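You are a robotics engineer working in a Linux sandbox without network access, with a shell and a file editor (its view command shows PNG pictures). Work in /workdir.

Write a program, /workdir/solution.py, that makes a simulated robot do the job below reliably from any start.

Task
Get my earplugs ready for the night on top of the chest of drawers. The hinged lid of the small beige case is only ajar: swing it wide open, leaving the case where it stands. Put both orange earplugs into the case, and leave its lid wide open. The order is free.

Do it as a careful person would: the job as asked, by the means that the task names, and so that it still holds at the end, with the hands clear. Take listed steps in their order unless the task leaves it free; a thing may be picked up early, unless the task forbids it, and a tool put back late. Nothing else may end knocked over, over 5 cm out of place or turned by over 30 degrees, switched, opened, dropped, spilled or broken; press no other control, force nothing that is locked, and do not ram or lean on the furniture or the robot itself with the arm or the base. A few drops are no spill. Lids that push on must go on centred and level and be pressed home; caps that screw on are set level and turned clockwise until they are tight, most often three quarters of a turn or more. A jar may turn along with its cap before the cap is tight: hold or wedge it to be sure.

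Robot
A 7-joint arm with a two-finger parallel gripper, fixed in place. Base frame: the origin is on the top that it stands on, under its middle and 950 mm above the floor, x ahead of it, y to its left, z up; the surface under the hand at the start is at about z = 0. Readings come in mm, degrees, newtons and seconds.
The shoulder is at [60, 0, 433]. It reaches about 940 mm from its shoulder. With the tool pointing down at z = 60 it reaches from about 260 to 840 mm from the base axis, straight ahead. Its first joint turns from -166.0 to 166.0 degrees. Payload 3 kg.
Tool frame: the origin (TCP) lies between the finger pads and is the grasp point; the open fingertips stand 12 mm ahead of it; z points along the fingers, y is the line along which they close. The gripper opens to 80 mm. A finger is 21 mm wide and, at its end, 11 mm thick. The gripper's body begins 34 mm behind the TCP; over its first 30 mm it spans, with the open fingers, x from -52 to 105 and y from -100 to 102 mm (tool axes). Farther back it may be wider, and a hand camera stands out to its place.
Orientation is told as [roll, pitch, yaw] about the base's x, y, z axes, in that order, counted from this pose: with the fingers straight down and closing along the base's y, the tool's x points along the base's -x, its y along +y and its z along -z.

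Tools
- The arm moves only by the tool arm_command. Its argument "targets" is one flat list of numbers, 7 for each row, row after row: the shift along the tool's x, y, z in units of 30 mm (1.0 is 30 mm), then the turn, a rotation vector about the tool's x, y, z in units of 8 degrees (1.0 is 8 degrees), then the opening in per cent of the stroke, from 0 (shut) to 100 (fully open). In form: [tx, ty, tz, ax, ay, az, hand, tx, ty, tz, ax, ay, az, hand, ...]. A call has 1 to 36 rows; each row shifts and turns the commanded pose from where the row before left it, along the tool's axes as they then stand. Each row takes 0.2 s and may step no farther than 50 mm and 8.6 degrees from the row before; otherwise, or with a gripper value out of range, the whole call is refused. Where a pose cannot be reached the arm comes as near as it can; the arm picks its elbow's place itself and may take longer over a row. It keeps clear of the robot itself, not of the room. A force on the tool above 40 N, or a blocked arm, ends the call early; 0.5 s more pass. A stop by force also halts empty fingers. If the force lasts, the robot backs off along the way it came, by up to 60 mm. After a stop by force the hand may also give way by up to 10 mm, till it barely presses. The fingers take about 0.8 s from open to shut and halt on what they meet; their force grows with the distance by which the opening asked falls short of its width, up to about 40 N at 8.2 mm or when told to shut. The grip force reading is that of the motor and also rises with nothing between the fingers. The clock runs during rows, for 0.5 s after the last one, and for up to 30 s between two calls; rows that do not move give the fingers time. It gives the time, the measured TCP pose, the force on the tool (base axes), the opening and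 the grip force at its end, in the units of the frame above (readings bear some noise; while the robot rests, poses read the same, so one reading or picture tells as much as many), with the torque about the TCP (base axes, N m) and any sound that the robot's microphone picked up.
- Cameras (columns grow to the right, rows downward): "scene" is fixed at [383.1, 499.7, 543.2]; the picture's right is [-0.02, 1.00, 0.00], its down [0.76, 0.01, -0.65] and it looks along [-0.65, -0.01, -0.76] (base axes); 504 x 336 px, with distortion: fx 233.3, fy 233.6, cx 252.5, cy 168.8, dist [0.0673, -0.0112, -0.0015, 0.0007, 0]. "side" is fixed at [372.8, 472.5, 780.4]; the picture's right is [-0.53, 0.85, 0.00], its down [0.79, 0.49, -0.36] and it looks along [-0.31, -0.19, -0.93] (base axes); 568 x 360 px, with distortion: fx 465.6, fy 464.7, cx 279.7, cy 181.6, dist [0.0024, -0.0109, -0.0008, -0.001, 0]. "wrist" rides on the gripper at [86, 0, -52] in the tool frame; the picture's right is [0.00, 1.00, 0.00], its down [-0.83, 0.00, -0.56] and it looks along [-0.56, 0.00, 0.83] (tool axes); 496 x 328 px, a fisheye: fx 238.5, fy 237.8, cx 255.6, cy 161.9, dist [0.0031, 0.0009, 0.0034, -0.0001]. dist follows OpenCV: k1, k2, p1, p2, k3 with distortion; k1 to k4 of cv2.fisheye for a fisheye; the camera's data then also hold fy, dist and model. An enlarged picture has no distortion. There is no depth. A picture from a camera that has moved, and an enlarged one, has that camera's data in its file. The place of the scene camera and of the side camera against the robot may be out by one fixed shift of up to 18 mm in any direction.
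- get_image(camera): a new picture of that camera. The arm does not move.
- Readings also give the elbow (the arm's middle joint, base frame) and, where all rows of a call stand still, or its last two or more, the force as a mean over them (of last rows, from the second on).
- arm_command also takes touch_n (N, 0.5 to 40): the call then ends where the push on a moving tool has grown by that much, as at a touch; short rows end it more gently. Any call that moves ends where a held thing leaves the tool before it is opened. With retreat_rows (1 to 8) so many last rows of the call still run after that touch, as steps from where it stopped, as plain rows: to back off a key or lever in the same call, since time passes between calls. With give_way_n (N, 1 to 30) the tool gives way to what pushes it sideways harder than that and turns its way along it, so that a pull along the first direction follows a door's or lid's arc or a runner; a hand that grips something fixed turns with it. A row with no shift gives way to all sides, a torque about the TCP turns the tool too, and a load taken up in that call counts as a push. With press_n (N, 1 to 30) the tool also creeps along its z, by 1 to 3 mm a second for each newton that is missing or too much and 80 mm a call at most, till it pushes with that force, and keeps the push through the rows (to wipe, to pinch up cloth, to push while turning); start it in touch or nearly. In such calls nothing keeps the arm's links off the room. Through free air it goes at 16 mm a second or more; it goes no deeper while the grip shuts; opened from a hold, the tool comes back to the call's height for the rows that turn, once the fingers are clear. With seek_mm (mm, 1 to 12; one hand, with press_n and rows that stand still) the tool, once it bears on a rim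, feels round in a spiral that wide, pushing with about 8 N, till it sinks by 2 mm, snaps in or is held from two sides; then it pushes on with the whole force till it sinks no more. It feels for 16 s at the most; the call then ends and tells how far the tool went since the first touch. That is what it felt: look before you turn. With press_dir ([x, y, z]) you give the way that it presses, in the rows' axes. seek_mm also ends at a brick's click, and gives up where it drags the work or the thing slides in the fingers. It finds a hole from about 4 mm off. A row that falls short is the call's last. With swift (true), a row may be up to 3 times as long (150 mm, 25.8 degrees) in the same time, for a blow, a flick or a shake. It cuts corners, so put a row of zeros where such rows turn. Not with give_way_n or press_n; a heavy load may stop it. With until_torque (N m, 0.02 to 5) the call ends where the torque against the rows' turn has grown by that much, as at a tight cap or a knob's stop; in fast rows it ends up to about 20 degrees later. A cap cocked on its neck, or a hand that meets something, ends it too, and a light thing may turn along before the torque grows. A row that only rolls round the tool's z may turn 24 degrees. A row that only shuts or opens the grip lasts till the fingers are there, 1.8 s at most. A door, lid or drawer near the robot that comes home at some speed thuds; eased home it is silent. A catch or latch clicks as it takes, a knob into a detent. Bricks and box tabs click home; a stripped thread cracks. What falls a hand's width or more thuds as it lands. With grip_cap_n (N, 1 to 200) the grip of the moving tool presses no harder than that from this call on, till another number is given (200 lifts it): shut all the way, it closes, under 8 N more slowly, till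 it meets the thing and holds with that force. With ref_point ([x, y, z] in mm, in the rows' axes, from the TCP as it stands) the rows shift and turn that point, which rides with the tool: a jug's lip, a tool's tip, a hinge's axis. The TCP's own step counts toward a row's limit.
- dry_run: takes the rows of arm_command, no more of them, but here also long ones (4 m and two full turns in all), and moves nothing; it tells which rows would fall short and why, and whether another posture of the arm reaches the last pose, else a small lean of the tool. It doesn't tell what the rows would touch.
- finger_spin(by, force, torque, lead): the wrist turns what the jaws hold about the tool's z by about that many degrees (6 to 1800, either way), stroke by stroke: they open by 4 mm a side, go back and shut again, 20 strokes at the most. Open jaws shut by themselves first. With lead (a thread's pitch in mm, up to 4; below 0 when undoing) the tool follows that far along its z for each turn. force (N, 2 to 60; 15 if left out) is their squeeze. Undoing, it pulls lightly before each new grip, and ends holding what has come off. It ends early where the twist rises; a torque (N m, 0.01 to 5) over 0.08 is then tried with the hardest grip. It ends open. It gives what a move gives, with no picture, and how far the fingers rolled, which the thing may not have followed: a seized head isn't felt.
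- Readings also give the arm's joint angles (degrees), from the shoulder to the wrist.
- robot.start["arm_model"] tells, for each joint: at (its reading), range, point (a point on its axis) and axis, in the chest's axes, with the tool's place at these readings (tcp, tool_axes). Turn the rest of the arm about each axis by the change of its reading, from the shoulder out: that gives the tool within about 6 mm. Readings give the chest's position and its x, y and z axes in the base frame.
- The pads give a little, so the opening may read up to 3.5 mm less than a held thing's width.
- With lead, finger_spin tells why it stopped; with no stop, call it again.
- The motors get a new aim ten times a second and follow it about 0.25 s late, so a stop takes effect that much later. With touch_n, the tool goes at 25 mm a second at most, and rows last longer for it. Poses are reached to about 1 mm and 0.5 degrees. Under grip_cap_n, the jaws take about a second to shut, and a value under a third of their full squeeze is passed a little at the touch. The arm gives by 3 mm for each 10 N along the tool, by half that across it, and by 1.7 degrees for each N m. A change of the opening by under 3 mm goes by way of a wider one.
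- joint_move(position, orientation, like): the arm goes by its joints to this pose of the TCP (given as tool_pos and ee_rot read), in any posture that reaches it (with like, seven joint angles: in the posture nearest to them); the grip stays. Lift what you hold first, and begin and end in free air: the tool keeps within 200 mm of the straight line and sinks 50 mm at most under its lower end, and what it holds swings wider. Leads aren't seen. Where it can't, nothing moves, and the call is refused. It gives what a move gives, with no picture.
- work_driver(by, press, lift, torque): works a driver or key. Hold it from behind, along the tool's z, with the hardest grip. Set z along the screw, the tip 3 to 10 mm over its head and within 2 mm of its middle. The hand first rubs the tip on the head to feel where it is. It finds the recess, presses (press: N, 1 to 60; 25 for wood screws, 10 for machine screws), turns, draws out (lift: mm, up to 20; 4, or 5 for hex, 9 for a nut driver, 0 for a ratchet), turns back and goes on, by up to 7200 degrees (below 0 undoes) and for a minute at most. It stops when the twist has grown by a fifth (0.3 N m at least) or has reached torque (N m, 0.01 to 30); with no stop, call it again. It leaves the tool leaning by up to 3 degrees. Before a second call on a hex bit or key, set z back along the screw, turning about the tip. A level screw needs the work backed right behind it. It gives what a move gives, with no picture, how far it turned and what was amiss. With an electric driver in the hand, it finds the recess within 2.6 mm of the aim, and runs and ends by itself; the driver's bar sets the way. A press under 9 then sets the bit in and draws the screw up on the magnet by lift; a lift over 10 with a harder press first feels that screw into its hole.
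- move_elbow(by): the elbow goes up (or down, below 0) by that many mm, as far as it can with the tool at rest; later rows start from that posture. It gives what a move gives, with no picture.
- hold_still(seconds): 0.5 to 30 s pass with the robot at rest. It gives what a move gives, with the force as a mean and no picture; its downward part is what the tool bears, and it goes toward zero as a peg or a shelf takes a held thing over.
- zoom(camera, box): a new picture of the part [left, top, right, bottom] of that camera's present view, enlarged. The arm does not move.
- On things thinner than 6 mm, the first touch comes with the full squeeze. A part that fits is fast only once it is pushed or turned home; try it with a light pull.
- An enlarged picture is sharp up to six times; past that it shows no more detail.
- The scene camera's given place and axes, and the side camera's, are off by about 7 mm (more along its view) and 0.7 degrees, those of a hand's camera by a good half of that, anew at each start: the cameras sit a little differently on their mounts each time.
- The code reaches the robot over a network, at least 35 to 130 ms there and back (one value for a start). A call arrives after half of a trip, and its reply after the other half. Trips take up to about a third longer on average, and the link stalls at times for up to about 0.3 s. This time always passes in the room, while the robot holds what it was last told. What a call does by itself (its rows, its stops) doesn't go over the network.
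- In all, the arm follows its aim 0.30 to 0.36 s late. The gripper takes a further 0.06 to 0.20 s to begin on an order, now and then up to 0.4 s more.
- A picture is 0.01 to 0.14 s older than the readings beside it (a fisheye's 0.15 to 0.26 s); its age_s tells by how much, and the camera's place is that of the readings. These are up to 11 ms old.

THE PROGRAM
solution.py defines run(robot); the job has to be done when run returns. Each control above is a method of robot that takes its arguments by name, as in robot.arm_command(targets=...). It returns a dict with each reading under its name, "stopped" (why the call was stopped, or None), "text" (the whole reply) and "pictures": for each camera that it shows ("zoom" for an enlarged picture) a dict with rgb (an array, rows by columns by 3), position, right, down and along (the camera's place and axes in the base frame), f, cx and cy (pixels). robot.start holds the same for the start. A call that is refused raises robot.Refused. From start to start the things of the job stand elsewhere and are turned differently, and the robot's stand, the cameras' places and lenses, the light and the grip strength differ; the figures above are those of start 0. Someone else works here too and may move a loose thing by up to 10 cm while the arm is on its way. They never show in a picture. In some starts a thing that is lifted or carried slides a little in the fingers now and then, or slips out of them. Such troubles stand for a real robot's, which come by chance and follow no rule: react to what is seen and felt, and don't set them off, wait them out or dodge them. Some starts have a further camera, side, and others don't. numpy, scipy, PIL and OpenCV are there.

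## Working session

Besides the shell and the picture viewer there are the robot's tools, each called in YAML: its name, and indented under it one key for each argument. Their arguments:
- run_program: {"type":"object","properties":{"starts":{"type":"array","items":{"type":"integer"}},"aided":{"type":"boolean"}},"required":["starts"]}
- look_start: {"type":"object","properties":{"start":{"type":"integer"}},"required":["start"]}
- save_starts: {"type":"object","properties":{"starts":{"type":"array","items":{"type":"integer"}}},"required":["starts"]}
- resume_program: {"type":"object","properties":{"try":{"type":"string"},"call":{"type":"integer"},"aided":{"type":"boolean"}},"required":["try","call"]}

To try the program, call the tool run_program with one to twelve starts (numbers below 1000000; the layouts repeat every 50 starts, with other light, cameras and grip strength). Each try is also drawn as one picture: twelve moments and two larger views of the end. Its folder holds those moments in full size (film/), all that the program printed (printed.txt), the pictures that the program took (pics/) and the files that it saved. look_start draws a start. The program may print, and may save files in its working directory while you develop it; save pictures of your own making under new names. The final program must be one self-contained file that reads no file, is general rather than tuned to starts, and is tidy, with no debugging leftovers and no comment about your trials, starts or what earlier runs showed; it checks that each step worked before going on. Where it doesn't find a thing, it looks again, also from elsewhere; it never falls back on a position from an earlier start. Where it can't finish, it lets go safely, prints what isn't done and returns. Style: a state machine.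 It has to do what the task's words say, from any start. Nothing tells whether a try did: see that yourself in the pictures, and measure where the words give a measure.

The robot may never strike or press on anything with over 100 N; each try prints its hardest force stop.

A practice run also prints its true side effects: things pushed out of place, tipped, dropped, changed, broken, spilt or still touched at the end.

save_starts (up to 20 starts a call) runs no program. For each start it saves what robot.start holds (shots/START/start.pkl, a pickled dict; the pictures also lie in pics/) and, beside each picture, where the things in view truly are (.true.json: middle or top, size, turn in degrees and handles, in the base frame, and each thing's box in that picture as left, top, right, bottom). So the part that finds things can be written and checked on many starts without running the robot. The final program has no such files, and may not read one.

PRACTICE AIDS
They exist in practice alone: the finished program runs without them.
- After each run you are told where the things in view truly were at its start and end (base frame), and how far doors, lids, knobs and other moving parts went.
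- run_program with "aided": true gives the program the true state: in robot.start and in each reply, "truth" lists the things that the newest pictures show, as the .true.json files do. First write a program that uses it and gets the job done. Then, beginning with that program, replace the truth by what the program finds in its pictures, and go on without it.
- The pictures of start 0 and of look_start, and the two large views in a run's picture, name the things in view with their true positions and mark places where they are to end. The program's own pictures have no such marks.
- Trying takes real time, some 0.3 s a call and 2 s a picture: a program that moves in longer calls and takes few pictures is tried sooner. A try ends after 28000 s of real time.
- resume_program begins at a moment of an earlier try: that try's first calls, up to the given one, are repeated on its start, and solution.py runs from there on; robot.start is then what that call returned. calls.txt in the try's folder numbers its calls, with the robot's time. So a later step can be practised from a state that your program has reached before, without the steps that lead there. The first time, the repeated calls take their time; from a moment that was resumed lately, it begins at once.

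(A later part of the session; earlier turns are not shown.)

```bash
cd /workdir; cat src/22_calib.py src/24_case.py src/26_plug.py src/28_search.py
```

```text
def smooth(image, mask, sigma):
    """A blur that draws only on the pixels in the mask."""
    return cv2.GaussianBlur(image * mask, (0, 0), sigma) / (cv2.GaussianBlur(mask, (0, 0), sigma) + 1e-4)


def grain_map(view, mask, points):
    """The wood's grain as this view shows it at a grid of points, and where it is seen."""
    light, red, yellow = colour_maps(view.rgb, 0.5)
    seen = (view.sample(mask, points) * view.sees(points) > 0.99).astype(np.float32)
    wood = view.sample(wood_and_wall(view.rgb)[0], points) * seen
    flat = view.sample(light, points)
    wood = (cv2.erode(wood, np.ones((3, 3))) > 0.3).astype(np.float32)
    grain = smooth(flat, wood, 0.8) - smooth(flat, wood, 4)
    return np.clip(grain, -0.08, 0.08) * wood, wood


def match_grain(a, b, seen_a, seen_b, half, search):
    """Find patches of map a in map b. Gives their cells in both, and each match's sharpness (2 x 2)."""
    whole_a, whole_b = (cv2.blur(seen, (2 * half + 1,) * 2) > 0.85 for seen in (seen_a, seen_b))
    edge, matches = half + search, []
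    for row, column in product(range(edge, a.shape[0] - edge, half), range(edge, a.shape[1] - edge, half)):
        if not (whole_a[row, column] and whole_b[row, column]):
            continue
        fit = cv2.matchTemplate(b[row - edge:row + edge + 1, column - edge:column + edge + 1],
                                a[row - half:row + half + 1, column - half:column + half + 1], cv2.TM_CCOEFF_NORMED)
        r, c = np.unravel_index(fit.argmax(), fit.shape)
        if fit[r, c] < 0.55 or min(r, c) == 0 or max(r, c) == 2 * search:
            continue
        f = fit[r - 1:r + 2, c - 1:c + 2].astype(float)
        mixed = (f[0, 2] + f[2, 0] - f[0, 0] - f[2, 2]) / 4
        bend = np.array([[2 * f[1, 1] - f[0, 1] - f[2, 1], mixed], [mixed, 2 * f[1, 1] - f[1, 0] - f[1, 2]]])
        if np.linalg.eigvalsh(bend)[0] > 1e-3:
            shift = np.linalg.solve(bend, [(f[2, 1] - f[0, 1]) / 2, (f[1, 2] - f[1, 0]) / 2])
            matches.append(([row, column], np.array([row + r, column + c]) - search + np.clip(shift, -1, 1),
                            np.linalg.cholesky(bend / (1.1 - f[1, 1]))))
    return [np.array(part) for part in zip(*matches)]


def calibrate(pictures, masks, middle, mount):
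    """Find the camera's mount and the top's height at which the pictures agree on the wood's grain.

    `middle` is a point near the middle of what they show. Gives the mount, the height and how many patches agree.
    """
    guess, spread = np.array([*mount, middle[2]]), np.array([3, 3, 3, 0.007, 0.007, 0.007])
    for cell, half, search, tolerance in ((3.5, 16, 22, 8.0), (2.0, 16, 10, 2.0), (1.3, 16, 5, 0.6), (1.3, 16, 3, 0.4)):
        side = np.arange(-400, 400, cell)
        corner = np.array([*(middle[:2] + side[0]), guess[6]])
        points = (grid(side - side[0], side - side[0], [0]) + corner).reshape(len(side), len(side), 3)
        views = [View(picture, guess[:6]) for picture in pictures]
        maps = [grain_map(view, mask, points) for view, mask in zip(views, masks)]
        pairs = []
        for i, j in combinations(range(len(views)), 2):
            found = match_grain(maps[i][0], maps[j][0], maps[i][1], maps[j][1], half, search)
            if found:
                here, there = (corner + cell * np.pad(cells, ((0, 0), (0, 1))) for cells in found[:2])
                pairs.append((i, j, views[i].project(here), views[j].project(there), found[2]))
        if not pairs:
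            return mount, middle[2], 0

        def gaps(x):
            cameras, rows = [View(picture, x[:6]) for picture in pictures], []
            for i, j, a, b, sharpness in pairs:
                gap = (cameras[i].on_plane(a, x[6]) - cameras[j].on_plane(b, x[6]))[:, None, :2]
                rows.append((gap @ sharpness)[:, 0] * 600 / (cameras[i].position[2] + cameras[j].position[2] - 2 * x[6]))
            return np.vstack(rows)

        if cell > 3:
            heights = guess[6] + np.arange(-100, 101, 5)
            guess[6] = max(heights, key=lambda z: np.exp(-(norm(gaps([*guess[:6], z])) / tolerance) ** 2).sum())
        guess = least_squares(lambda x: np.append(gaps(x) / tolerance, 0.7 * x[:6] / spread), guess,
                              loss="cauchy", x_scale=[*spread, 3]).x
    return guess[:6], guess[6], int((norm(gaps(guess)) < tolerance).sum())


def blend(views, masks, images, points):
    """What each view's image holds at a grid of points (views, rows, columns), and whether it sees them."""
    seen = np.array([(view.sample(mask, points) > 0.99) & view.sees(points) for view, mask in zip(views, masks)])
    return np.array([view.sample(image, points) for view, image in zip(views, images)]), seen


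def refine_chest(views, masks, chest):
    """Fit the long edges of the top, whose height is known, to the pictures. Gives the chest and the edge's contrast."""
    woods = [wood_and_wall(view.rgb)[0] for view in views]
    along = np.arange(-330, 331, 6.0)
    for turns, span in ((np.arange(-14, 14.1, 1), 110), (np.arange(-1, 1.01, 0.125), 12)):
        fits, out = [], np.arange(-span - 4, span + 4.1, 1.0)
        for trial in (replace(chest, bearing=chest.bearing + angle) for angle in rad(turns)):
            steps = []
            for edge in (0, CHEST_DEPTH):
                wood, seen = blend(views, masks, woods, trial.point(along[None], edge + out[:, None]))
                steps.append(((wood[:, 8:] - wood[:, :-8]) * seen[:, 8:] * seen[:, :-8]).mean((0, 2)))
            score = np.convolve(steps[0] - 0.5 * cv2.erode(steps[1], np.ones(7)).ravel(), np.ones(7) / 7, "same")
            fits.append((score.max(), replace(trial, back=trial.point(0, out[4 + score.argmax()]))))
        contrast, chest = max(fits, key=lambda fit: fit[0])
    return chest, contrast


# ---------------------------------------------------------------- the case

@dataclass
class Case:
    place: np.ndarray     # the middle of its underside
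    yaw: float
    lid: float

    @property
    def axes(self):
        return turn(UP, self.yaw)

    @property
    def lid_axes(self):
        return self.axes @ turn([-1, 0, 0], self.lid)

    @property
    def hinge(self):
        return self.place + self.axes @ HINGE

    def to_tray(self, points):
        return (points - self.place) @ self.axes

    def to_lid(self, points):
        return (points - self.hinge) @ self.lid_axes

    def lid_dots(self):
        return self.hinge + np.vstack([surface_dots(LID_BOX, 6), surface_dots(TAB_BOX, 4)]) @ self.lid_axes.T

    def dots(self):
        """Points on its surface, in and around the tray and on the lid."""
        rim = CASE_EDGES[CASE_EDGES[:, 0] == 0]
        tray = rim[:, 2:5] + rim[:, 1:2] * (rim[:, 5:8] + rim[:, 8:]) * 0.8
        return np.vstack([self.place + tray @ self.axes.T, self.lid_dots()])

    def distance(self, points):
        """From points to the case, whose tray counts as solid."""
        on_lid = self.to_lid(points)
        return np.min([box_distance(self.to_tray(points), *TRAY_BOX, 3), box_distance(on_lid, *LID_BOX, 2),
                       box_distance(on_lid, *TAB_BOX)], 0)

    def hides(self, points, eye):
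        """Whether the lid, or for points outside it the tray, stands between the points and the eye."""
        in_tray, on_lid = self.to_tray(points), self.to_lid(points)
        outside = (np.abs(in_tray[..., :2]) > TRAY[:2]).any(-1)
        return ray_meets(on_lid, self.to_lid(eye) - on_lid, LID_BOX) | outside & ray_meets(in_tray, self.to_tray(eye) - in_tray, TRAY_BOX)

    def shift_from(self, other):
        """How far its corners lie from those of the other estimate."""
        return norm(self.place - other.place) + 30 * abs(wrap(self.yaw - other.yaw))


def outline(on_lid, centre, half, corner, rounding, up, inward=False):
    """Points along one edge of a rounded slab: on the lid?, rounding, place, and the two faces' normals."""
    rows = []
    for k in range(4):
        normal, side = heading(k * np.pi / 2), heading((k + 1) * np.pi / 2)
        deep, wide = half[k % 2] - corner, half[1 - k % 2] - corner
        count = max(1, round(wide / 2.5))
        spots = [(normal * deep + side * wide * (2 * n + 1 - count) / count, normal) for n in range(count)]
        spots.append((normal * deep + side * wide, heading((k + 0.5) * np.pi / 2)))
        rows += [[on_lid, rounding, *(centre + spot + out * (corner - rounding) - up * rounding * UP),
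                  *(-out if inward else out), *(up * UP)] for spot, out in spots]
    return np.array(rows)


CASE_EDGES = np.vstack([
    outline(0, np.zeros(3), TRAY, 7, 5.5, -1),
    outline(0, TRAY[2] * UP, TRAY, 7, 3, 1),
    outline(0, TRAY[2] * UP, CAVITY, 4, 0, 1, inward=True),
    outline(1, LID_BOX[0] - LID_BOX[1] * UP, LID_BOX[1], 3, 2.2, -1),
    outline(1, LID_BOX[0] + LID_BOX[1] * UP, LID_BOX[1], 3, 1.9, 1),
])


def ray_meets(origin, direction, box):
    """Whether rays pass through a box ahead of their origins."""
    near = (box[0] - origin) / (direction + 1e-9)
    span = (box[1] - 0.7) / np.abs(direction + 1e-9)
    return (near + span).min(-1) > np.maximum((near - span).max(-1), 0)


def case_edges(guesses, height, eye):
    """The edges of cases (x, y, yaw, lid) that `eye` sees: points, directions across them, weights, on the outline?"""
    x, y, yaw, lid = guesses.T
    tray = Rotation.from_rotvec(yaw[:, None] * UP)
    frames = [tray.as_matrix(), (tray * Rotation.from_rotvec(lid[:, None] * [-1, 0, 0])).as_matrix()]
    place = np.column_stack([x, y, np.full(len(x), height)])
    origins = [place, place + frames[0] @ HINGE]
    eyes = [np.einsum("ni,nij->nj", eye - origin, frame)[:, None] for origin, frame in zip(origins, frames)]
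    parts = []
    for part, other, box in ((0, 1, LID_BOX), (1, 0, TRAY_BOX)):
        edges = CASE_EDGES[CASE_EDGES[:, 0] == part]
        rounding, spot, side, face = edges[:, 1:2], edges[:, 2:5], edges[:, 5:8], edges[:, 8:]
        sight = eyes[part] - spot
        a, b = ((sight * normal).sum(-1, keepdims=True) for normal in (side, face))
        across = (b * side - a * face) * np.sign(b) / np.hypot(a, b)
        back = frames[part].transpose(0, 2, 1)
        points = (spot + rounding * across) @ back + origins[part][:, None]
        local = (points - origins[other][:, None]) @ frames[other]
        seen = np.where(rounding > 0, a * b < 0, b > 0)[..., 0] & ~ray_meets(local, eyes[other] - local, box)
        outer = (rounding[:, 0] > 0) & ~ray_meets(local, local - eyes[other], box)
        parts.append((points, across @ back, seen * np.hypot(a, b)[..., 0] / norm(sight), outer))
    return [np.concatenate(pair, 1) for pair in zip(*parts)]


def edge_support(views, images, guesses, height, blur):
    """How well the pictures bear out the edges of each guess, from about -1 (not at all) to 1."""
    total = 0
    for view, image in zip(views, images):
        points, across, weight, outer = case_edges(guesses, height, view.position)
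        inside, outside = (view.sample(image, points + side * blur * across) for side in (-1, 1))
        light, red, yellow, _ = np.moveaxis(outside - inside, -1, 0)
        # The top is browner than the case; other things behind it merely differ.
        tint = np.hypot(red, yellow) * np.where(red + yellow > 0, 1, 0.5)
        strength = np.where(outer, np.hypot(tint / 0.05, light / 0.25), np.abs(light) / 0.15)
        weight = weight * inside[..., 3] * view.sees(points)
        total = total + (weight * (strength - 0.8) / (strength + 0.8)).sum(1)
    return total / (35 * len(views))


def fit_case(views, masks, guesses, height, steps):
    """Improve on the best guesses (x, y, yaw, lid) by ever smaller random steps (mm). Gives a case and its support."""
    random = np.random.default_rng(0)
    for step in steps:
        blur = max(0.4, 0.7 * step)
        images = []
        for view, mask in zip(views, masks):
            scale = view.focal[0] / norm(view.position - [*guesses[0, :2], height])
            images.append(np.dstack([*colour_maps(view.rgb, max(0.5, 0.7 * blur * scale)), mask]))
            blur = max(blur, 0.8 / scale)
        for _ in range(2):
            support = np.concatenate([edge_support(views, images, part, height, blur)
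                                      for part in np.array_split(guesses, 1 + len(guesses) // 1000)])
            guesses, kept = guesses[np.argsort(-support)], []
            while len(guesses) and len(kept) < (12 if step > 1 else 4):
                kept.append(guesses[0])
                guesses = guesses[norm((guesses - guesses[0]) * [1, 1, 25, 25]) > 2.5 * step]
            moves = random.normal(size=(len(kept), 40, 4)) * step / [1, 1, 25, 25] * (np.arange(40) > 0)[:, None]
            guesses = (np.array(kept)[:, None] + moves).reshape(-1, 4)
            guesses[:, 3] = np.clip(guesses[:, 3], 0, LID_STOP + 0.1)
    x, y, yaw, lid = guesses[0]
    return Case(np.array([x, y, height]), wrap(yaw), lid), support.max()


# ---------------------------------------------------------------- the plugs

@dataclass
class Plug:
    place: np.ndarray     # its middle
    axis: np.ndarray
    length: float         # of the orange patch that shows it

    def dots(self):
        """Points on its outline, seen from above."""
        along, aside = grid(np.linspace(-0.5, 0.5, 5) * PLUG_LENGTH, [-PLUG_RADIUS, PLUG_RADIUS]).T
        return self.place + np.outer(along, self.axis) + np.outer(aside, np.cross(self.axis, UP))


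def orange(view):
    """How much each pixel looks like a plug: far redder than the wood."""
    light, red, yellow = colour_maps(view.rgb, 0.5 if view.fisheye else 1.0)
    wood = wood_and_wall(view.rgb)[0] > 0.5
    usual = np.median(red[wood]) if wood.mean() > 0.05 else 0.17
    return (ramp(red - usual, 0.1, 0.4) * ramp(yellow, 0.1, 0.25) * ramp(light, 2.0, 2.5)).astype(np.float32)


def orange_spots(view, mask, frame, reach):
    """A grid of points on the frame's x-y plane, in that frame, and whether each shows as orange."""
    side = np.arange(-reach, reach, SPOT)
    local = grid(side, side, [0]).reshape(len(side), len(side), 3)
    points = frame.p + local @ frame.R.T
    return local, view.sample(orange(view) * mask, points) * view.sees(points) > 0.5


def patches(points, shown):
    """The orange patches on such a grid, as plugs."""
    count, labels = cv2.connectedComponents(cv2.dilate(shown.astype(np.uint8), np.ones((5, 5))))
    plugs = []
    for spots in (points[(labels == k) & shown] for k in range(1, count)):
        if len(spots) * SPOT ** 2 > 25:
            centre = spots.mean(0)
            axis = np.linalg.svd(spots - centre, full_matrices=False)[2][0]
            low, high = np.percentile((spots - centre) @ axis, [0.5, 99.5])
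            plugs.append(Plug(centre + axis * (low + high) / 2, axis, high - low))
    return plugs


def plugs_around(view, mask, middle, reach):
    """The plugs within `reach` of a point, taken to lie at its height; the nearest first."""
    local, shown = orange_spots(view, mask, Pose(middle, np.eye(3)), reach)
    return sorted(patches(middle + local, shown), key=lambda plug: norm(plug.place - middle))


def gripped(plug, pose):
    """The plug in the frame of the tool that closes on it here: the pads centre it and square it up."""
    place, axis = (plug.place - pose.p) @ pose.R, plug.axis @ pose.R
    axis = axis * ([1, 0, 1] if abs(axis[1]) < 0.7 else [0, 1, 0])
    return replace(plug, place=place * [1, 0, 1], axis=axis / norm(axis))


def plug_in_hand(view, pose, held):
    """The held plug where the picture shows it, if it has slid along the pads."""
    lengthwise = abs(held.axis[0]) > 0.5
    way = held.axis * np.sign(held.axis[0]) if lengthwise else np.array([1.0, 0, 0])
    along = np.arange(-28, 32, SPOT)
    local = held.place + along[:, None, None] * way + grid([0], np.linspace(-3, 3, 7), [0])
    blurred = cv2.GaussianBlur(view.rgb.astype(np.float32), (0, 0), 1.5)
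    red, green, _ = cv2.split(view.sample(blurred, pose.p + local @ pose.R.T))
    shown = ((red > 1.55 * green + 3).sum(1) > 1).astype(np.uint8)       # holds in the deep shade between the pads
    runs = cv2.connectedComponentsWithStats(cv2.morphologyEx(shown[None], cv2.MORPH_CLOSE, np.ones((1, 9))))[2][1:]
    # Another plug may show behind either end, so the end that has moved least tells the slide.
    far, near = (-PLUG_LENGTH / 2, PLUG_LENGTH / 2 + 3) if lengthwise else (-2 * PLUG_RADIUS, 2 * PLUG_RADIUS - 1)
    slides = [slide for first, _, count, *_ in runs if count * SPOT > 8
              for slide in (along[first] - far, along[first + count - 1] - near) if abs(slide) < 12]
    return replace(held, place=held.place + way * min(slides, key=abs, default=0))


def in_tray(view, mask, case):
    """Points on the plugs that lie in the case's tray, and how many plugs' worth of orange they are."""
    middle = case.place + 7 * UP
    local, shown = orange_spots(view, mask, Pose(middle, case.axes), 30)
    points = middle + local[shown] @ case.axes.T
    at_rim = case.to_tray(view.on_plane(view.project(points), case.place[2] + TRAY[2]))
    points = points[(np.abs(local[shown][:, :2]) < CAVITY + 1).all(1) & (np.abs(at_rim[:, :2]) < CAVITY + 3).all(1)]
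    sight = view.position - middle
    return points, len(points) * SPOT ** 2 * sight[2] / norm(sight) / PLUG_AREA


def on_rim(view, mask, case):
    """Points on the part of a plug that lies on the tray's rim instead of inside it; none if the rim is bare."""
    level = case.place + (TRAY[2] + PLUG_RADIUS / 2) * UP
    local, shown = orange_spots(view, mask, Pose(level, case.axes), 42)
    beyond = box_distance(local[..., :2], 0, CAVITY, 4)
    _, labels = cv2.connectedComponents((shown & (beyond > 0)).astype(np.uint8))
    covered = np.bincount(labels[(beyond > 2) & (beyond < 4.5)], minlength=labels.max() + 1)[1:] * SPOT ** 2
    return level + local[np.isin(labels, 1 + np.flatnonzero(covered > 6))] @ case.axes.T


def on_end(view, mask, case, inside):
    """Points on the shortest orange patch in the tray: a plug that stands on its end shows as one."""
    found = [plug for plug in plugs_around(view, mask, case.place + 7 * UP, 30) if norm(inside - plug.place).min() < 4]
    return inside[norm(inside - min(found, key=lambda plug: plug.length).place) < 9] if found else inside


# ---------------------------------------------------------------- searching the top

def against_wood(view, mask):
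    """Brightness, redness and yellowness, each less that of the wood in the same picture."""
    maps = np.dstack(colour_maps(view.rgb))
    wood = wood_and_wall(view.rgb)[0] * mask > 0.5
    return maps - np.median(maps[wood] if wood.any() else maps.reshape(-1, 3), 0)


def top_map(views, masks, images, chest, up, cell):
    """The mean of the views' images on a grid of points over the top, where the arm can reach. Gives both."""
    points = chest.point(np.arange(-600, 600, cell)[None], np.arange(0, CHEST_DEPTH, cell)[:, None], up)
    values, seen = blend(views, masks, images, points)
    reached = (norm(points[..., :2]) < REACH) & (box_distance(points, *STAND) > 40)
    return ((values * seen).sum(0) / np.maximum(seen.sum(0), min(2, len(views))) * reached).astype(np.float32), points


def peaks(image, points, least, apart, most):
    image, found = image.copy(), []
    while len(found) < most and image.max() > least:
        found.append(points.reshape(-1, 3)[image.argmax()])
        image[norm(points - found[-1]) < apart] = 0
    return found


def case_spots(views, masks, chest):
    """Places of pale patches as large as the case with wood around them, likeliest first."""
    tints = [cv2.split(against_wood(view, mask)) for view, mask in zip(views, masks)]
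    woods = [ramp(red + yellow, -0.16, -0.08) for _, red, yellow in tints]
    pales = [(1 - wood) * ramp(red, -0.185, -0.15) * ramp(light, -0.9, -0.6) for wood, (light, red, _) in zip(woods, tints)]
    pale, points = top_map(views, masks, pales, chest, 15, 3)
    around = cv2.GaussianBlur(top_map(views, masks, woods, chest, 0, 3)[0], (0, 0), 16)
    return peaks(cv2.GaussianBlur(pale, (0, 0), 5, borderType=cv2.BORDER_CONSTANT) * around, points, 0.1, 45, 8)


def plug_spots(views, masks, chest):
    """Places of small orange patches, likeliest first."""
    red, points = top_map(views, masks, [orange(view) for view in views], chest, PLUG_RADIUS, 1.5)
    return peaks(cv2.GaussianBlur(red, (0, 0), 2) - cv2.GaussianBlur(red, (0, 0), 10), points, 0.1, 22, 4)


def clutter_dots(views, masks, chest):
    """Points in small dark things that stand on the top."""
    images = []
    for view, mask in zip(views, masks):
        light, red, yellow = cv2.split(against_wood(view, mask))
        images.append(ramp(light, -0.4, -0.7) * ramp(red + yellow, -0.15, -0.3))
    dark, points = top_map(views, masks, images, chest, 14, 3)
    _, labels, stats, _ = cv2.connectedComponentsWithStats(cv2.erode((dark > 0.55).astype(np.uint8), np.ones((4, 4))))
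    solid = cv2.dilate((stats[labels, cv2.CC_STAT_AREA] < 500).astype(np.uint8), np.ones((6, 6)))
    spots = points[::2, ::2][solid[::2, ::2] > 0]
    return np.vstack([spots, spots + 14 * UP])


def case_guesses(spots, lids):
    """Cases (x, y, yaw, lid) at any yaw around each spot."""
    around = grid([-5, 0, 5], [-5, 0, 5], rad(np.arange(0, 360, 15)), lids)
    around[:, :2] -= 14 * (1 - np.cos(around[:, 3:])) * np.column_stack([-np.sin(around[:, 2]), np.cos(around[:, 2])])
    return np.vstack([around + [*spot[:2], 0, 0] for spot in spots])
```

```bash
cd /workdir; cat src/40_plan.py src/42_views.py src/44_lid.py
```

```text
# ---------------------------------------------------------------- planning

HAND_DOTS = np.vstack([corners_of(HAND_BOXES[:5]), grid([-35, 35], np.arange(-75, 76, 25), [-30, -110]),
                       grid([0], [-50, 0, 50], [TIP])])
NO_DOTS = np.zeros((0, 3))


def lowest_tip(R, opening):
    """How far below the TCP the fingers reach, for each orientation."""
    return -(R[..., 2, :] @ corners_of(finger_boxes(opening)).T).min(-1)


def clearance(poses, fingers, dots):
    """The least distance from the hand's body and these finger boxes to the points, at each pose."""
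    low, high = poses.p.reshape(-1, 3).min(0), poses.p.reshape(-1, 3).max(0)
    dots = dots[box_distance(dots, (low + high) / 2, (high - low) / 2) < 170]
    local = ((dots - poses.p[..., None, :]) @ poses.R).astype(np.float32)
    boxes = zip(np.concatenate([HAND_BOXES, fingers]).astype(np.float32), HAND_ROUNDING.tolist() + [0] * len(fingers))
    return np.min([box_distance(local, *box, rounding).min(-1, initial=170) for box, rounding in boxes], 0)


@dataclass
class Plan:
    path: Pose
    posture: np.ndarray     # at the path's first pose
    opening: float
    cost: float

    def way(self, start=None, stop=None):
        return [self.path[k] for k in range(len(self.path))[start:stop]]


class Planner:
    """Judges poses, paths and postures by their room: the mm left to the nearest obstacle."""

    def __init__(self, kinematics):
        self.kin = kinematics
        self.chest = None
        self.doubt = 0.0      # how far off the wall and the top may be
        self.barred = []      # postures that the arm failed to reach

    def stand_room(self, points):
        room = box_distance(points, *STAND)
        for x, y, radius, top in POSTS:
            room = np.minimum(room, np.maximum(norm(points[..., :2] - [x, y]) - radius, points[..., 2] - top))
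        return room

    def hand_room(self, poses, opening):
        """Room between the hand and the wall, the top (the fingers may touch it) and the robot's stand."""
        def extent(direction, boxes, rounding):
            local = direction @ poses.R
            return (local @ boxes[:, 0].T + np.abs(local) @ (boxes[:, 1] - rounding[:, None]).T + rounding).max(-1)

        fingers, inward = finger_boxes(opening), heading(self.chest.bearing)
        to_wall = np.maximum(extent(inward, HAND_BOXES, HAND_ROUNDING), extent(inward, fingers, np.zeros(len(fingers))))
        wall = self.chest.out(poses.p) + WALL_GAP - to_wall
        top = poses.p[..., 2] - self.chest.height - extent(-UP, HAND_BOXES, HAND_ROUNDING)
        stand = self.stand_room(poses.p[..., None, :] + HAND_DOTS @ np.swapaxes(poses.R, -1, -2)).min(-1) - 12
        return np.minimum(np.minimum(wall, top) - self.doubt, stand)

    def link_room(self, q):
        balls, radii = self.kin.link_balls(q)
        room = np.minimum(self.chest.out(balls) + WALL_GAP, balls[..., 2] - self.chest.height - 30) - self.doubt
        room[:, 6:] = np.minimum(room[:, 6:], self.stand_room(balls[:, 6:]))
        return (room - radii).min(1) - 8

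    def postures(self, poses, now):
        """Several postures for each pose, with the elbow swung and the forearm twisted: (poses, kinds, 7)."""
        swings, twists = rad(np.vstack([grid([-75, -45, -20, 0, 20, 45, 75], [0]), grid([-30, 0, 30], [-130, 130])])).T
        seeds = np.tile(rad([0, 20, 0, 125, 0, 40, 0]), (len(poses), len(swings) + 1, 1))
        offset = poses.p - self.kin.points[0]
        seeds[:, 1:, 0] = np.arctan2(offset[:, 1], offset[:, 0])[:, None] + swings
        seeds[:, 1:, 2], seeds[:, 1:, 4] = -swings, twists
        seeds[:, 0] = now
        q, poses = seeds.reshape(-1, 7), poses[np.repeat(np.arange(len(poses)), len(swings) + 1)]
        middle = (self.kin.low[6] + self.kin.high[6]) / 2
        for rounds in (6, 14):
            local = np.einsum("nij,ni->nj", self.kin.tool_poses(q).R, poses.R[:, :, 0])
            q[:, 6] = middle + wrap(q[:, 6] + np.arctan2(local[:, 1], local[:, 0]) - middle)
            q, _ = self.kin.solve(q, poses, rounds)
        return q.reshape(seeds.shape)

    def follow(self, q, paths):
        """Run postures (n, 7) along paths (n, steps). Gives the last postures, the room, and the strain."""
        room, strain = np.full(len(q), np.inf), np.zeros(len(q))
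        for k in range(paths.p.shape[1]):
            after, miss = self.kin.solve(q, paths[:, k], 3)
            room = np.minimum(room, np.where(miss < 1.5, self.link_room(after), -np.inf))
            swing = np.abs(after - q).max(1)
            strain = np.maximum(strain, 12 * ramp(self.kin.joint_room(after), rad(15), 0) ** 2 + 20 * ramp(swing, 0.3, 0.7))
            room[self.kin.joint_room(after) < rad(2)] = -np.inf
            q = after
        return q, room, strain

    def can_follow(self, now, path):
        _, room, strain = self.follow(now[None], path[None])
        return room[0] > 0 and strain[0] < 25

    def choose(self, paths, costs, now, opening, obstacles, need, floor=4.0):
        """The best plan among these paths, or None.

        Obstacles are (finger boxes, points to keep them and the body off). The hand and the links need `need` of room,
        and the fingertips stay `floor` above the top.
        """
        hand = self.hand_room(paths, opening).min(1)
        tips = (paths.p[..., 2] - lowest_tip(paths.R, opening)).min(1) - self.chest.height
        costs = np.where((hand >= need) & (tips >= floor), costs + 20 * ramp(hand, need + 16, need) ** 2, np.inf)
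        order, best, tried = np.argsort(costs)[:np.isfinite(costs).sum()], None, 0
        for picks in np.split(order, np.arange(50, len(order), 50)) if len(order) else []:
            if best and (costs[picks[0]] + 4 > best.cost or tried > 250):
                break
            for fingers, dots in obstacles:
                gap = clearance(paths[picks], fingers, dots).min(1) if len(picks) else np.zeros(0)
                costs[picks] += 25 * ramp(gap, 9, 2) ** 2
                picks = picks[gap > 2]
            if not len(picks):
                continue
            tried += len(picks)
            q = self.postures(paths[picks, 0], now)
            picks, q = np.repeat(picks, q.shape[1]), q.reshape(-1, 7)
            _, room, strain = self.follow(q, paths[picks])
            total = (costs[picks] + strain + 25 * ramp(room, need + 50, need) ** 2
                     + 5 * np.abs(q[:, 2]) + 1.5 * np.abs(q[:, 4]) + 1.5 * norm(q - now)
                     + sum(60 * ramp(norm(q - barred), 1, 0) for barred in self.barred))
            total[room < need] = np.inf
            if total.min() < (best.cost if best else np.inf):
                best = Plan(paths[picks[total.argmin()]], q[total.argmin()], opening, total.min())
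        return best

    def swing_room(self, a, b, opening, case):
        """Room along straight moves of the joints from postures a to postures b, on the way only."""
        a, b = np.broadcast_arrays(np.atleast_2d(a), np.atleast_2d(b))
        share = np.linspace(0, 1, 17)
        q = (a[:, None] + (b - a)[:, None] * share[:, None]).reshape(-1, 7)
        poses = self.kin.tool_poses(q)
        dots = poses.p[:, None] + HAND_DOTS @ poses.R.transpose(0, 2, 1)
        above = dots[..., 2] - self.chest.height - self.doubt
        if case is not None:
            above = np.minimum(above, np.maximum(above - 35, norm(dots[..., :2] - case.place[:2]) - 40))
        room = np.min([self.hand_room(poses, opening), self.link_room(q), above.min(1) - 25], 0).reshape(len(a), -1)
        # The ends are given; between them ask for more room the farther the path has come from both.
        ends = room[:, :1] * (1 - share) + room[:, -1:] * share
        return (room - np.minimum(ends - 4, 20))[:, 1:-1].min(1)

    def raised(self, q, opening, case):
        """The posture with the hand higher and farther from the wall, if it can go straight there; else q."""
        for up, out in ((80, 50), (80, 0), (40, 20)):
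            pose = self.kin.tool_poses(q[None]).moved(up * UP - out * heading(self.chest.bearing))
            higher, miss = self.kin.solve(q[None], pose, 8)
            if miss[0] < 2 and self.link_room(higher)[0] > 0 and self.swing_room(q, higher, opening, case)[0] >= 0:
                return higher[0]
        return q

    def route(self, now, goal, opening, case):
        """Postures that lead to the goal by straight moves of the joints, or None."""
        if self.swing_room(now, goal, opening, case)[0] >= 0:
            return [goal]
        first, last = self.raised(now, opening, case), self.raised(goal, opening, case)
        between = self.detour(first, last, opening, case)
        if between is None:
            return None
        stops = [first, *between, last, goal]
        return [stop for before, stop in zip([now] + stops, stops) if stop is not before]

    def detour(self, now, goal, opening, case):
        """Up to two postures high over the top by which the arm can swing from one posture to the other, or None."""
        if self.swing_room(now, goal, opening, case)[0] >= 0:
            return []
        ends = self.chest.along(self.kin.tool_poses(np.array([now, goal])).p)
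        spots = [self.chest.point(along, out, up + self.doubt) for along, out, up in product(ends, (180, 260, 340), (170, 280))]
        poses = stack([Pose(spot, tool_axes(yaw)) for spot in spots for yaw in rad(np.arange(0, 360, 45))])
        vias = self.postures(poses, (now + goal) / 2).reshape(-1, 7)
        room = np.minimum(self.link_room(vias), self.hand_room(self.kin.tool_poses(vias), opening))
        vias = vias[(room > 20) & (self.kin.joint_room(vias) > 0.1)]
        if not len(vias):
            return None
        leave, arrive = self.swing_room(now, vias, opening, case) >= 0, self.swing_room(vias, goal, opening, case) >= 0
        if (leave & arrive).any():
            both = vias[leave & arrive]
            return [both[(norm(both - now) + norm(both - goal)).argmin()]]
        for first in sorted(vias[leave], key=lambda q: norm(q - now))[:20 * arrive.any()]:
            seconds = vias[arrive][self.swing_room(first, vias[arrive], opening, case) >= 0]
            if len(seconds):
                return [first, seconds[(norm(seconds - first) + norm(seconds - goal)).argmin()]]
        return None


def cheapest(plans):
    return min(filter(None, plans), key=lambda plan: plan.cost, default=None)


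# ---------------------------------------------------------------- where to look from

def target_hidden(case, target, eyes):
    return 160 * case.hides(target + grid([-10, 0, 10], [-10, 0, 10], [0]), eyes[:, None]).mean(1)


def case_unclear(case, target, eyes):
    """The lid may hide the tray, and its angle shows badly from straight before its face."""
    floor = case.place + grid([-15, 0, 15], [-18, -8, 4], [8]) @ case.axes.T
    facing = np.abs((eyes - target) @ case.lid_axes[:, 2]) / norm(eyes - target)
    return 80 * case.hides(floor, eyes[:, None]).mean(1) + 50 * ramp(facing, 0.6, 1)


def plan_view(planner, now, opening, target, distance, bearing, slant, case, fault):
    """A pose from which the camera looks at the target, about along this bearing and `slant` off straight down.

    If the case's place is known, fault(case, target, eyes) adds to the cost of each of the camera's places.
    """
    turns, slants, scales, raised = grid(rad(np.arange(-180, 180, 15)), rad([5, 15, 25, 35, 45]), [1, 1.25, 1.5], rad([0, 10, 20])).T
    bearings = bearing + turns
    R = tool_axes(bearings, CAMERA_TILT - slants - raised, bearings)
    eyes = target - (distance * scales)[:, None] * (np.sin(slants)[:, None] * heading(bearings) - np.cos(slants)[:, None] * UP)
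    costs = 15 * np.abs(turns) + 40 * np.abs(slants - slant) + 20 * (scales - 1) + 20 * raised
    obstacles = []
    if case is not None:
        costs += fault(case, target, eyes)
        obstacles.append((finger_boxes(opening), case.dots() + 20 * UP))
    return planner.choose(shifted_paths(R, [eyes - R @ CAMERA_PLACE]), costs, now, opening, obstacles, need=14)


# ---------------------------------------------------------------- swinging the lid

@dataclass
class Stroke(Plan):
    """A plan for the lid. Its path has three poses that lead to the lid, the stroke, and two poses of retreat."""
    lid: float            # the angle at which it leaves the lid
    pinch: float = 0.0    # the width that the fingers close on, if they do


def pinches_across(case):
    """Ways to pinch the lid by its two sides: the tool's axes, the pads' middle in the lid's frame, costs, the width."""
    flip, lean, radius = grid([-np.pi / 2, np.pi / 2], rad(np.arange(-70, 61, 7)), [34, 26]).T
    pads = LID_BOX[0] * UP - np.outer(radius, [0, 1, 0])
    return case.axes @ tool_axes(flip, lean, np.pi / 2), pads, 0.3 * (34 - radius), 2 * LID_BOX[1, 0]


def pinches_on_edge(case):
    """Ways to pinch the lid by its two faces, beside the latch. This needs less room along the hinge."""
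    flip, lean, x, radius = grid([0, np.pi], rad(np.arange(-60, 61, 10)), [-22, -19, 19, 22], [35, 29]).T
    R = turn(UP, lean) @ turn([-1, 0, 0], np.pi / 2) @ turn(UP, flip)
    pads, width = LID_BOX[0] * UP + np.column_stack([x, -radius, 0 * x]), 2 * LID_BOX[1, 2]
    free = clearance(Pose(pads - PAD * R[..., 2], R), finger_boxes(width), surface_dots(TAB_BOX, 2)) > 2.4
    costs = 12 + 0.3 * (35 - radius) + 0.5 * (np.abs(x) - 19)
    return case.lid_axes @ R[free], pads[free], costs[free], width


def plan_pinch(planner, now, case, things, pinches):
    """A stroke in which the hand pinches the lid and turns with it as far as there is room; or None."""
    R, pads, costs, width = pinches
    left = LID_STOP - rad(1) - case.lid
    spans = [left / parts for parts in (1, 1.4, 2, 3, 5) if parts == 1 or left / parts > rad(12)]
    kind, span = np.repeat(np.arange(len(R)), len(spans)), np.tile(spans, len(R))
    tcp = (case.hinge + pads @ case.lid_axes.T - PAD * R[..., 2])[kind]

    # Turning about a line just behind the hinge eases the case up rather than pressing on it.
    pivot = case.hinge + case.axes[:, 1]
    shares, backs = np.array([[0, 0, *np.linspace(0, 1, 9), 1, 1], [45, 20, *np.zeros(9), 20, 45]])
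    swings = turn(-case.axes[:, 0], np.outer(span, shares).ravel()).reshape(len(span), -1, 3, 3)
    R = swings @ R[kind, None]
    paths = Pose(pivot + (swings @ (tcp - pivot)[:, None, :, None])[..., 0] - backs[:, None] * R[..., 2], R)

    steepest = np.arccos(np.clip(-R[..., 2, 2].max(1), -1, 1))
    costs = costs[kind] + 9 * (left / span - 1) + 8 * (span < left) + 12 * ramp(steepest, rad(35), rad(75))
    wide, tray = finger_boxes(width + 14), case.place + surface_dots(TRAY_BOX, 4) @ case.axes.T
    plan = planner.choose(paths, costs, now, width + 14, [(wide, things), (wide, tray), (finger_boxes(width), tray)], need=5)
    return plan and Stroke(**vars(plan), lid=case.lid + plan.path[0].gap_to(plan.path[-1])[1], pinch=width)


@dataclass
class Pushes:
    """A batch of ways to hold a fingertip under the lid: the hand's axes, the tip on the tool, its place along the lid."""
    R: np.ndarray
    tip: np.ndarray
    x: np.ndarray
    dots: np.ndarray        # on the working fingers, in the tool frame

    RADIUS = 35.0           # of the tip from the hinge

    @classmethod
    def every(cls, case, fingers):
        toward, lean, roll = grid(rad(np.arange(-120, 121, 10)), rad([15, 30, 38, 45, 52]), rad(np.arange(0, 360, 15))).T
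        toward = toward + case.yaw - np.pi / 2
        R = tool_axes(toward + roll, lean, toward)
        corners = corners_of(fingers)
        corners = corners[corners[:, 2] > TIP - 1]
        lead = np.exp((R[:, :, 2] + 1.2 * UP)[:, None] @ R @ corners.T / 2)[:, 0]
        kind, x = grid(np.arange(len(R)), np.arange(-20, 21, 4)).T
        kind, tips = kind.astype(int), lead @ corners / lead.sum(1, keepdims=True)
        return cls(R[kind], tips[kind], x, np.vstack([surface_dots(box, 3 if box[0, 2] > -5 else 8) for box in fingers]))

    def __getitem__(self, index):
        return Pushes(self.R[index], self.tip[index], self.x[index], self.dots)

    def touch(self, case, dx=0.0, dy=0.0):
        """How far under the lid the shifted tips must stay for the fingers just to touch it, and where along it they touch."""
        def batch(k):
            offsets = (self.dots - self.tip[k, None]) @ (self.R[k].transpose(0, 2, 1) @ case.lid_axes)
            x, y, z = np.moveaxis(offsets, -1, 0).astype(np.float32, order="C")
            x += self.x[k, None] + dx
            y += dy - self.RADIUS
            reach = np.max([z - 4 * np.maximum(np.maximum(np.abs(x) - wide, np.abs(y - middle) - deep) + 0.7, 0) - level + thick
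                            for (_, middle, level), (wide, deep, thick) in (LID_BOX.tolist(), TAB_BOX.tolist())], 0)
            weights = np.exp(1.5 * (reach - reach.max(1, keepdims=True)))
            return reach.max(1), (weights * x).sum(1) / weights.sum(1)
        return in_batches(batch, len(self.R))

    def tcps(self, case, depth):
        """The TCPs that put the tips this far under the lid."""
        spots = np.column_stack(np.broadcast_arrays(self.x, -self.RADIUS, -depth))
        return case.hinge + spots @ case.lid_axes.T - (self.R @ self.tip[..., None])[..., 0]

    def slopes(self, case):
        """How steeply the lid would slip off the fingers; 0 where they push squarely."""
        depth, *around = (self.touch(case, *shift)[0] for shift in ((0, 0), (-2.5, 0), (2.5, 0), (0, -2.5), (0, 2.5)))
        return norm(np.abs(np.array(around) - depth).reshape(2, 2, -1).max(1).T) / 2.5

    def gaps(self, case, tcp):
        """The distance between the working fingers and the case."""
        return in_batches(lambda k: [case.distance(tcp[k, None] + self.dots @ self.R[k].transpose(0, 2, 1)).min(1)], len(tcp))[0]


def plan_push(planner, now, case, things, opening, working, offset_limit):
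    """A short stroke in which the `working` fingers slip under the lid and push it within this much of its middle; or None."""
    end = LID_STOP + rad(3) if case.lid > LID_STOP - rad(34) else case.lid + rad(26)      # the lid lags a little
    stages = [replace(case, lid=angle) for angle in np.linspace(case.lid, end, 4)]
    fingers = finger_boxes(opening).reshape(2, -1, 2, 3)
    pushes = Pushes.every(case, np.vstack(fingers[working]))
    for stage in stages[::3]:
        pushes = pushes[planner.hand_room(Pose(pushes.tcps(stage, 4), pushes.R), opening) > 4]
    pushes = pushes[np.abs(pushes.touch(stages[2])[1]) < offset_limit]

    # The fingers come in along the lid, a little below it, and must touch nothing on the way.
    normal = case.lid_axes[:, 2]
    entry = pushes.tcps(case, pushes.touch(case)[0] + 4)
    outward = (pushes.R[:, :, 2] @ normal)[:, None] * normal - pushes.R[:, :, 2]
    outward /= norm(outward)[:, None] + 1e-9
    gap = np.full(len(entry), np.inf)
    for back in (0, 6, 14, 24):
        gap = np.minimum(gap, pushes.gaps(case, entry + back * outward))
        pushes, entry, outward, gap = (part[gap > 2] for part in (pushes, entry, outward, gap))
    if not len(gap):
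        return None

    # Off its middle, a push slides and turns the light case once the lid is past about 50 degrees.
    depths, offsets = np.moveaxis([pushes.touch(stage) for stage in stages], 1, 0)
    risk = np.interp([stage.lid for stage in stages], rad([45, 62]), [0.3, 3])
    slopes = np.array([pushes.slopes(stage) for stage in stages])
    costs = 20 * (slopes ** 2).mean(0) + 10 * slopes.max(0) ** 2 + 12 * ramp(gap, 3.8, 2) + (risk * np.abs(offsets.T)).max(1)
    costs[slopes.max(0) > 1.5] = np.inf

    places = [pushes.tcps(stage, depth) for stage, depth in zip(stages, depths)]
    outside, free, away = entry + 24 * outward, places[-1] - 9 * stages[-1].lid_axes[:, 2], 35 * UP - 15 * pushes.R[:, :, 2]
    paths = shifted_paths(pushes.R, [outside + away, outside, entry, *places, free, free + away])
    idle = np.delete(fingers, working, 0).reshape(-1, 2, 3)
    swept = np.vstack([stage.dots()[::2] for stage in stages[::3]])
    plan = planner.choose(paths, costs, now, opening, [(finger_boxes(opening), things), (idle, swept)], need=5)
    return plan and Stroke(**vars(plan), lid=end - rad(5))


def plan_lid(planner, now, case, things):
    """The next stroke on the lid: a pinch, or where the wall leaves no good room for that, a push."""
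    plans = [plan_pinch(planner, now, case, things, pinches(case)) for pinches in (pinches_across, pinches_on_edge)]
    for good_enough, offset_limit in ((70, 5), (45, 30)):
        if cheapest(plans) and cheapest(plans).cost < good_enough:
            break
        plans += [plan_push(planner, now, case, things, opening, working, offset_limit)
                  for opening, working in ((20, [0, 1]), (0, [0, 1]), (STROKE, [0]), (STROKE, [1]))]
    return cheapest(plans)
```

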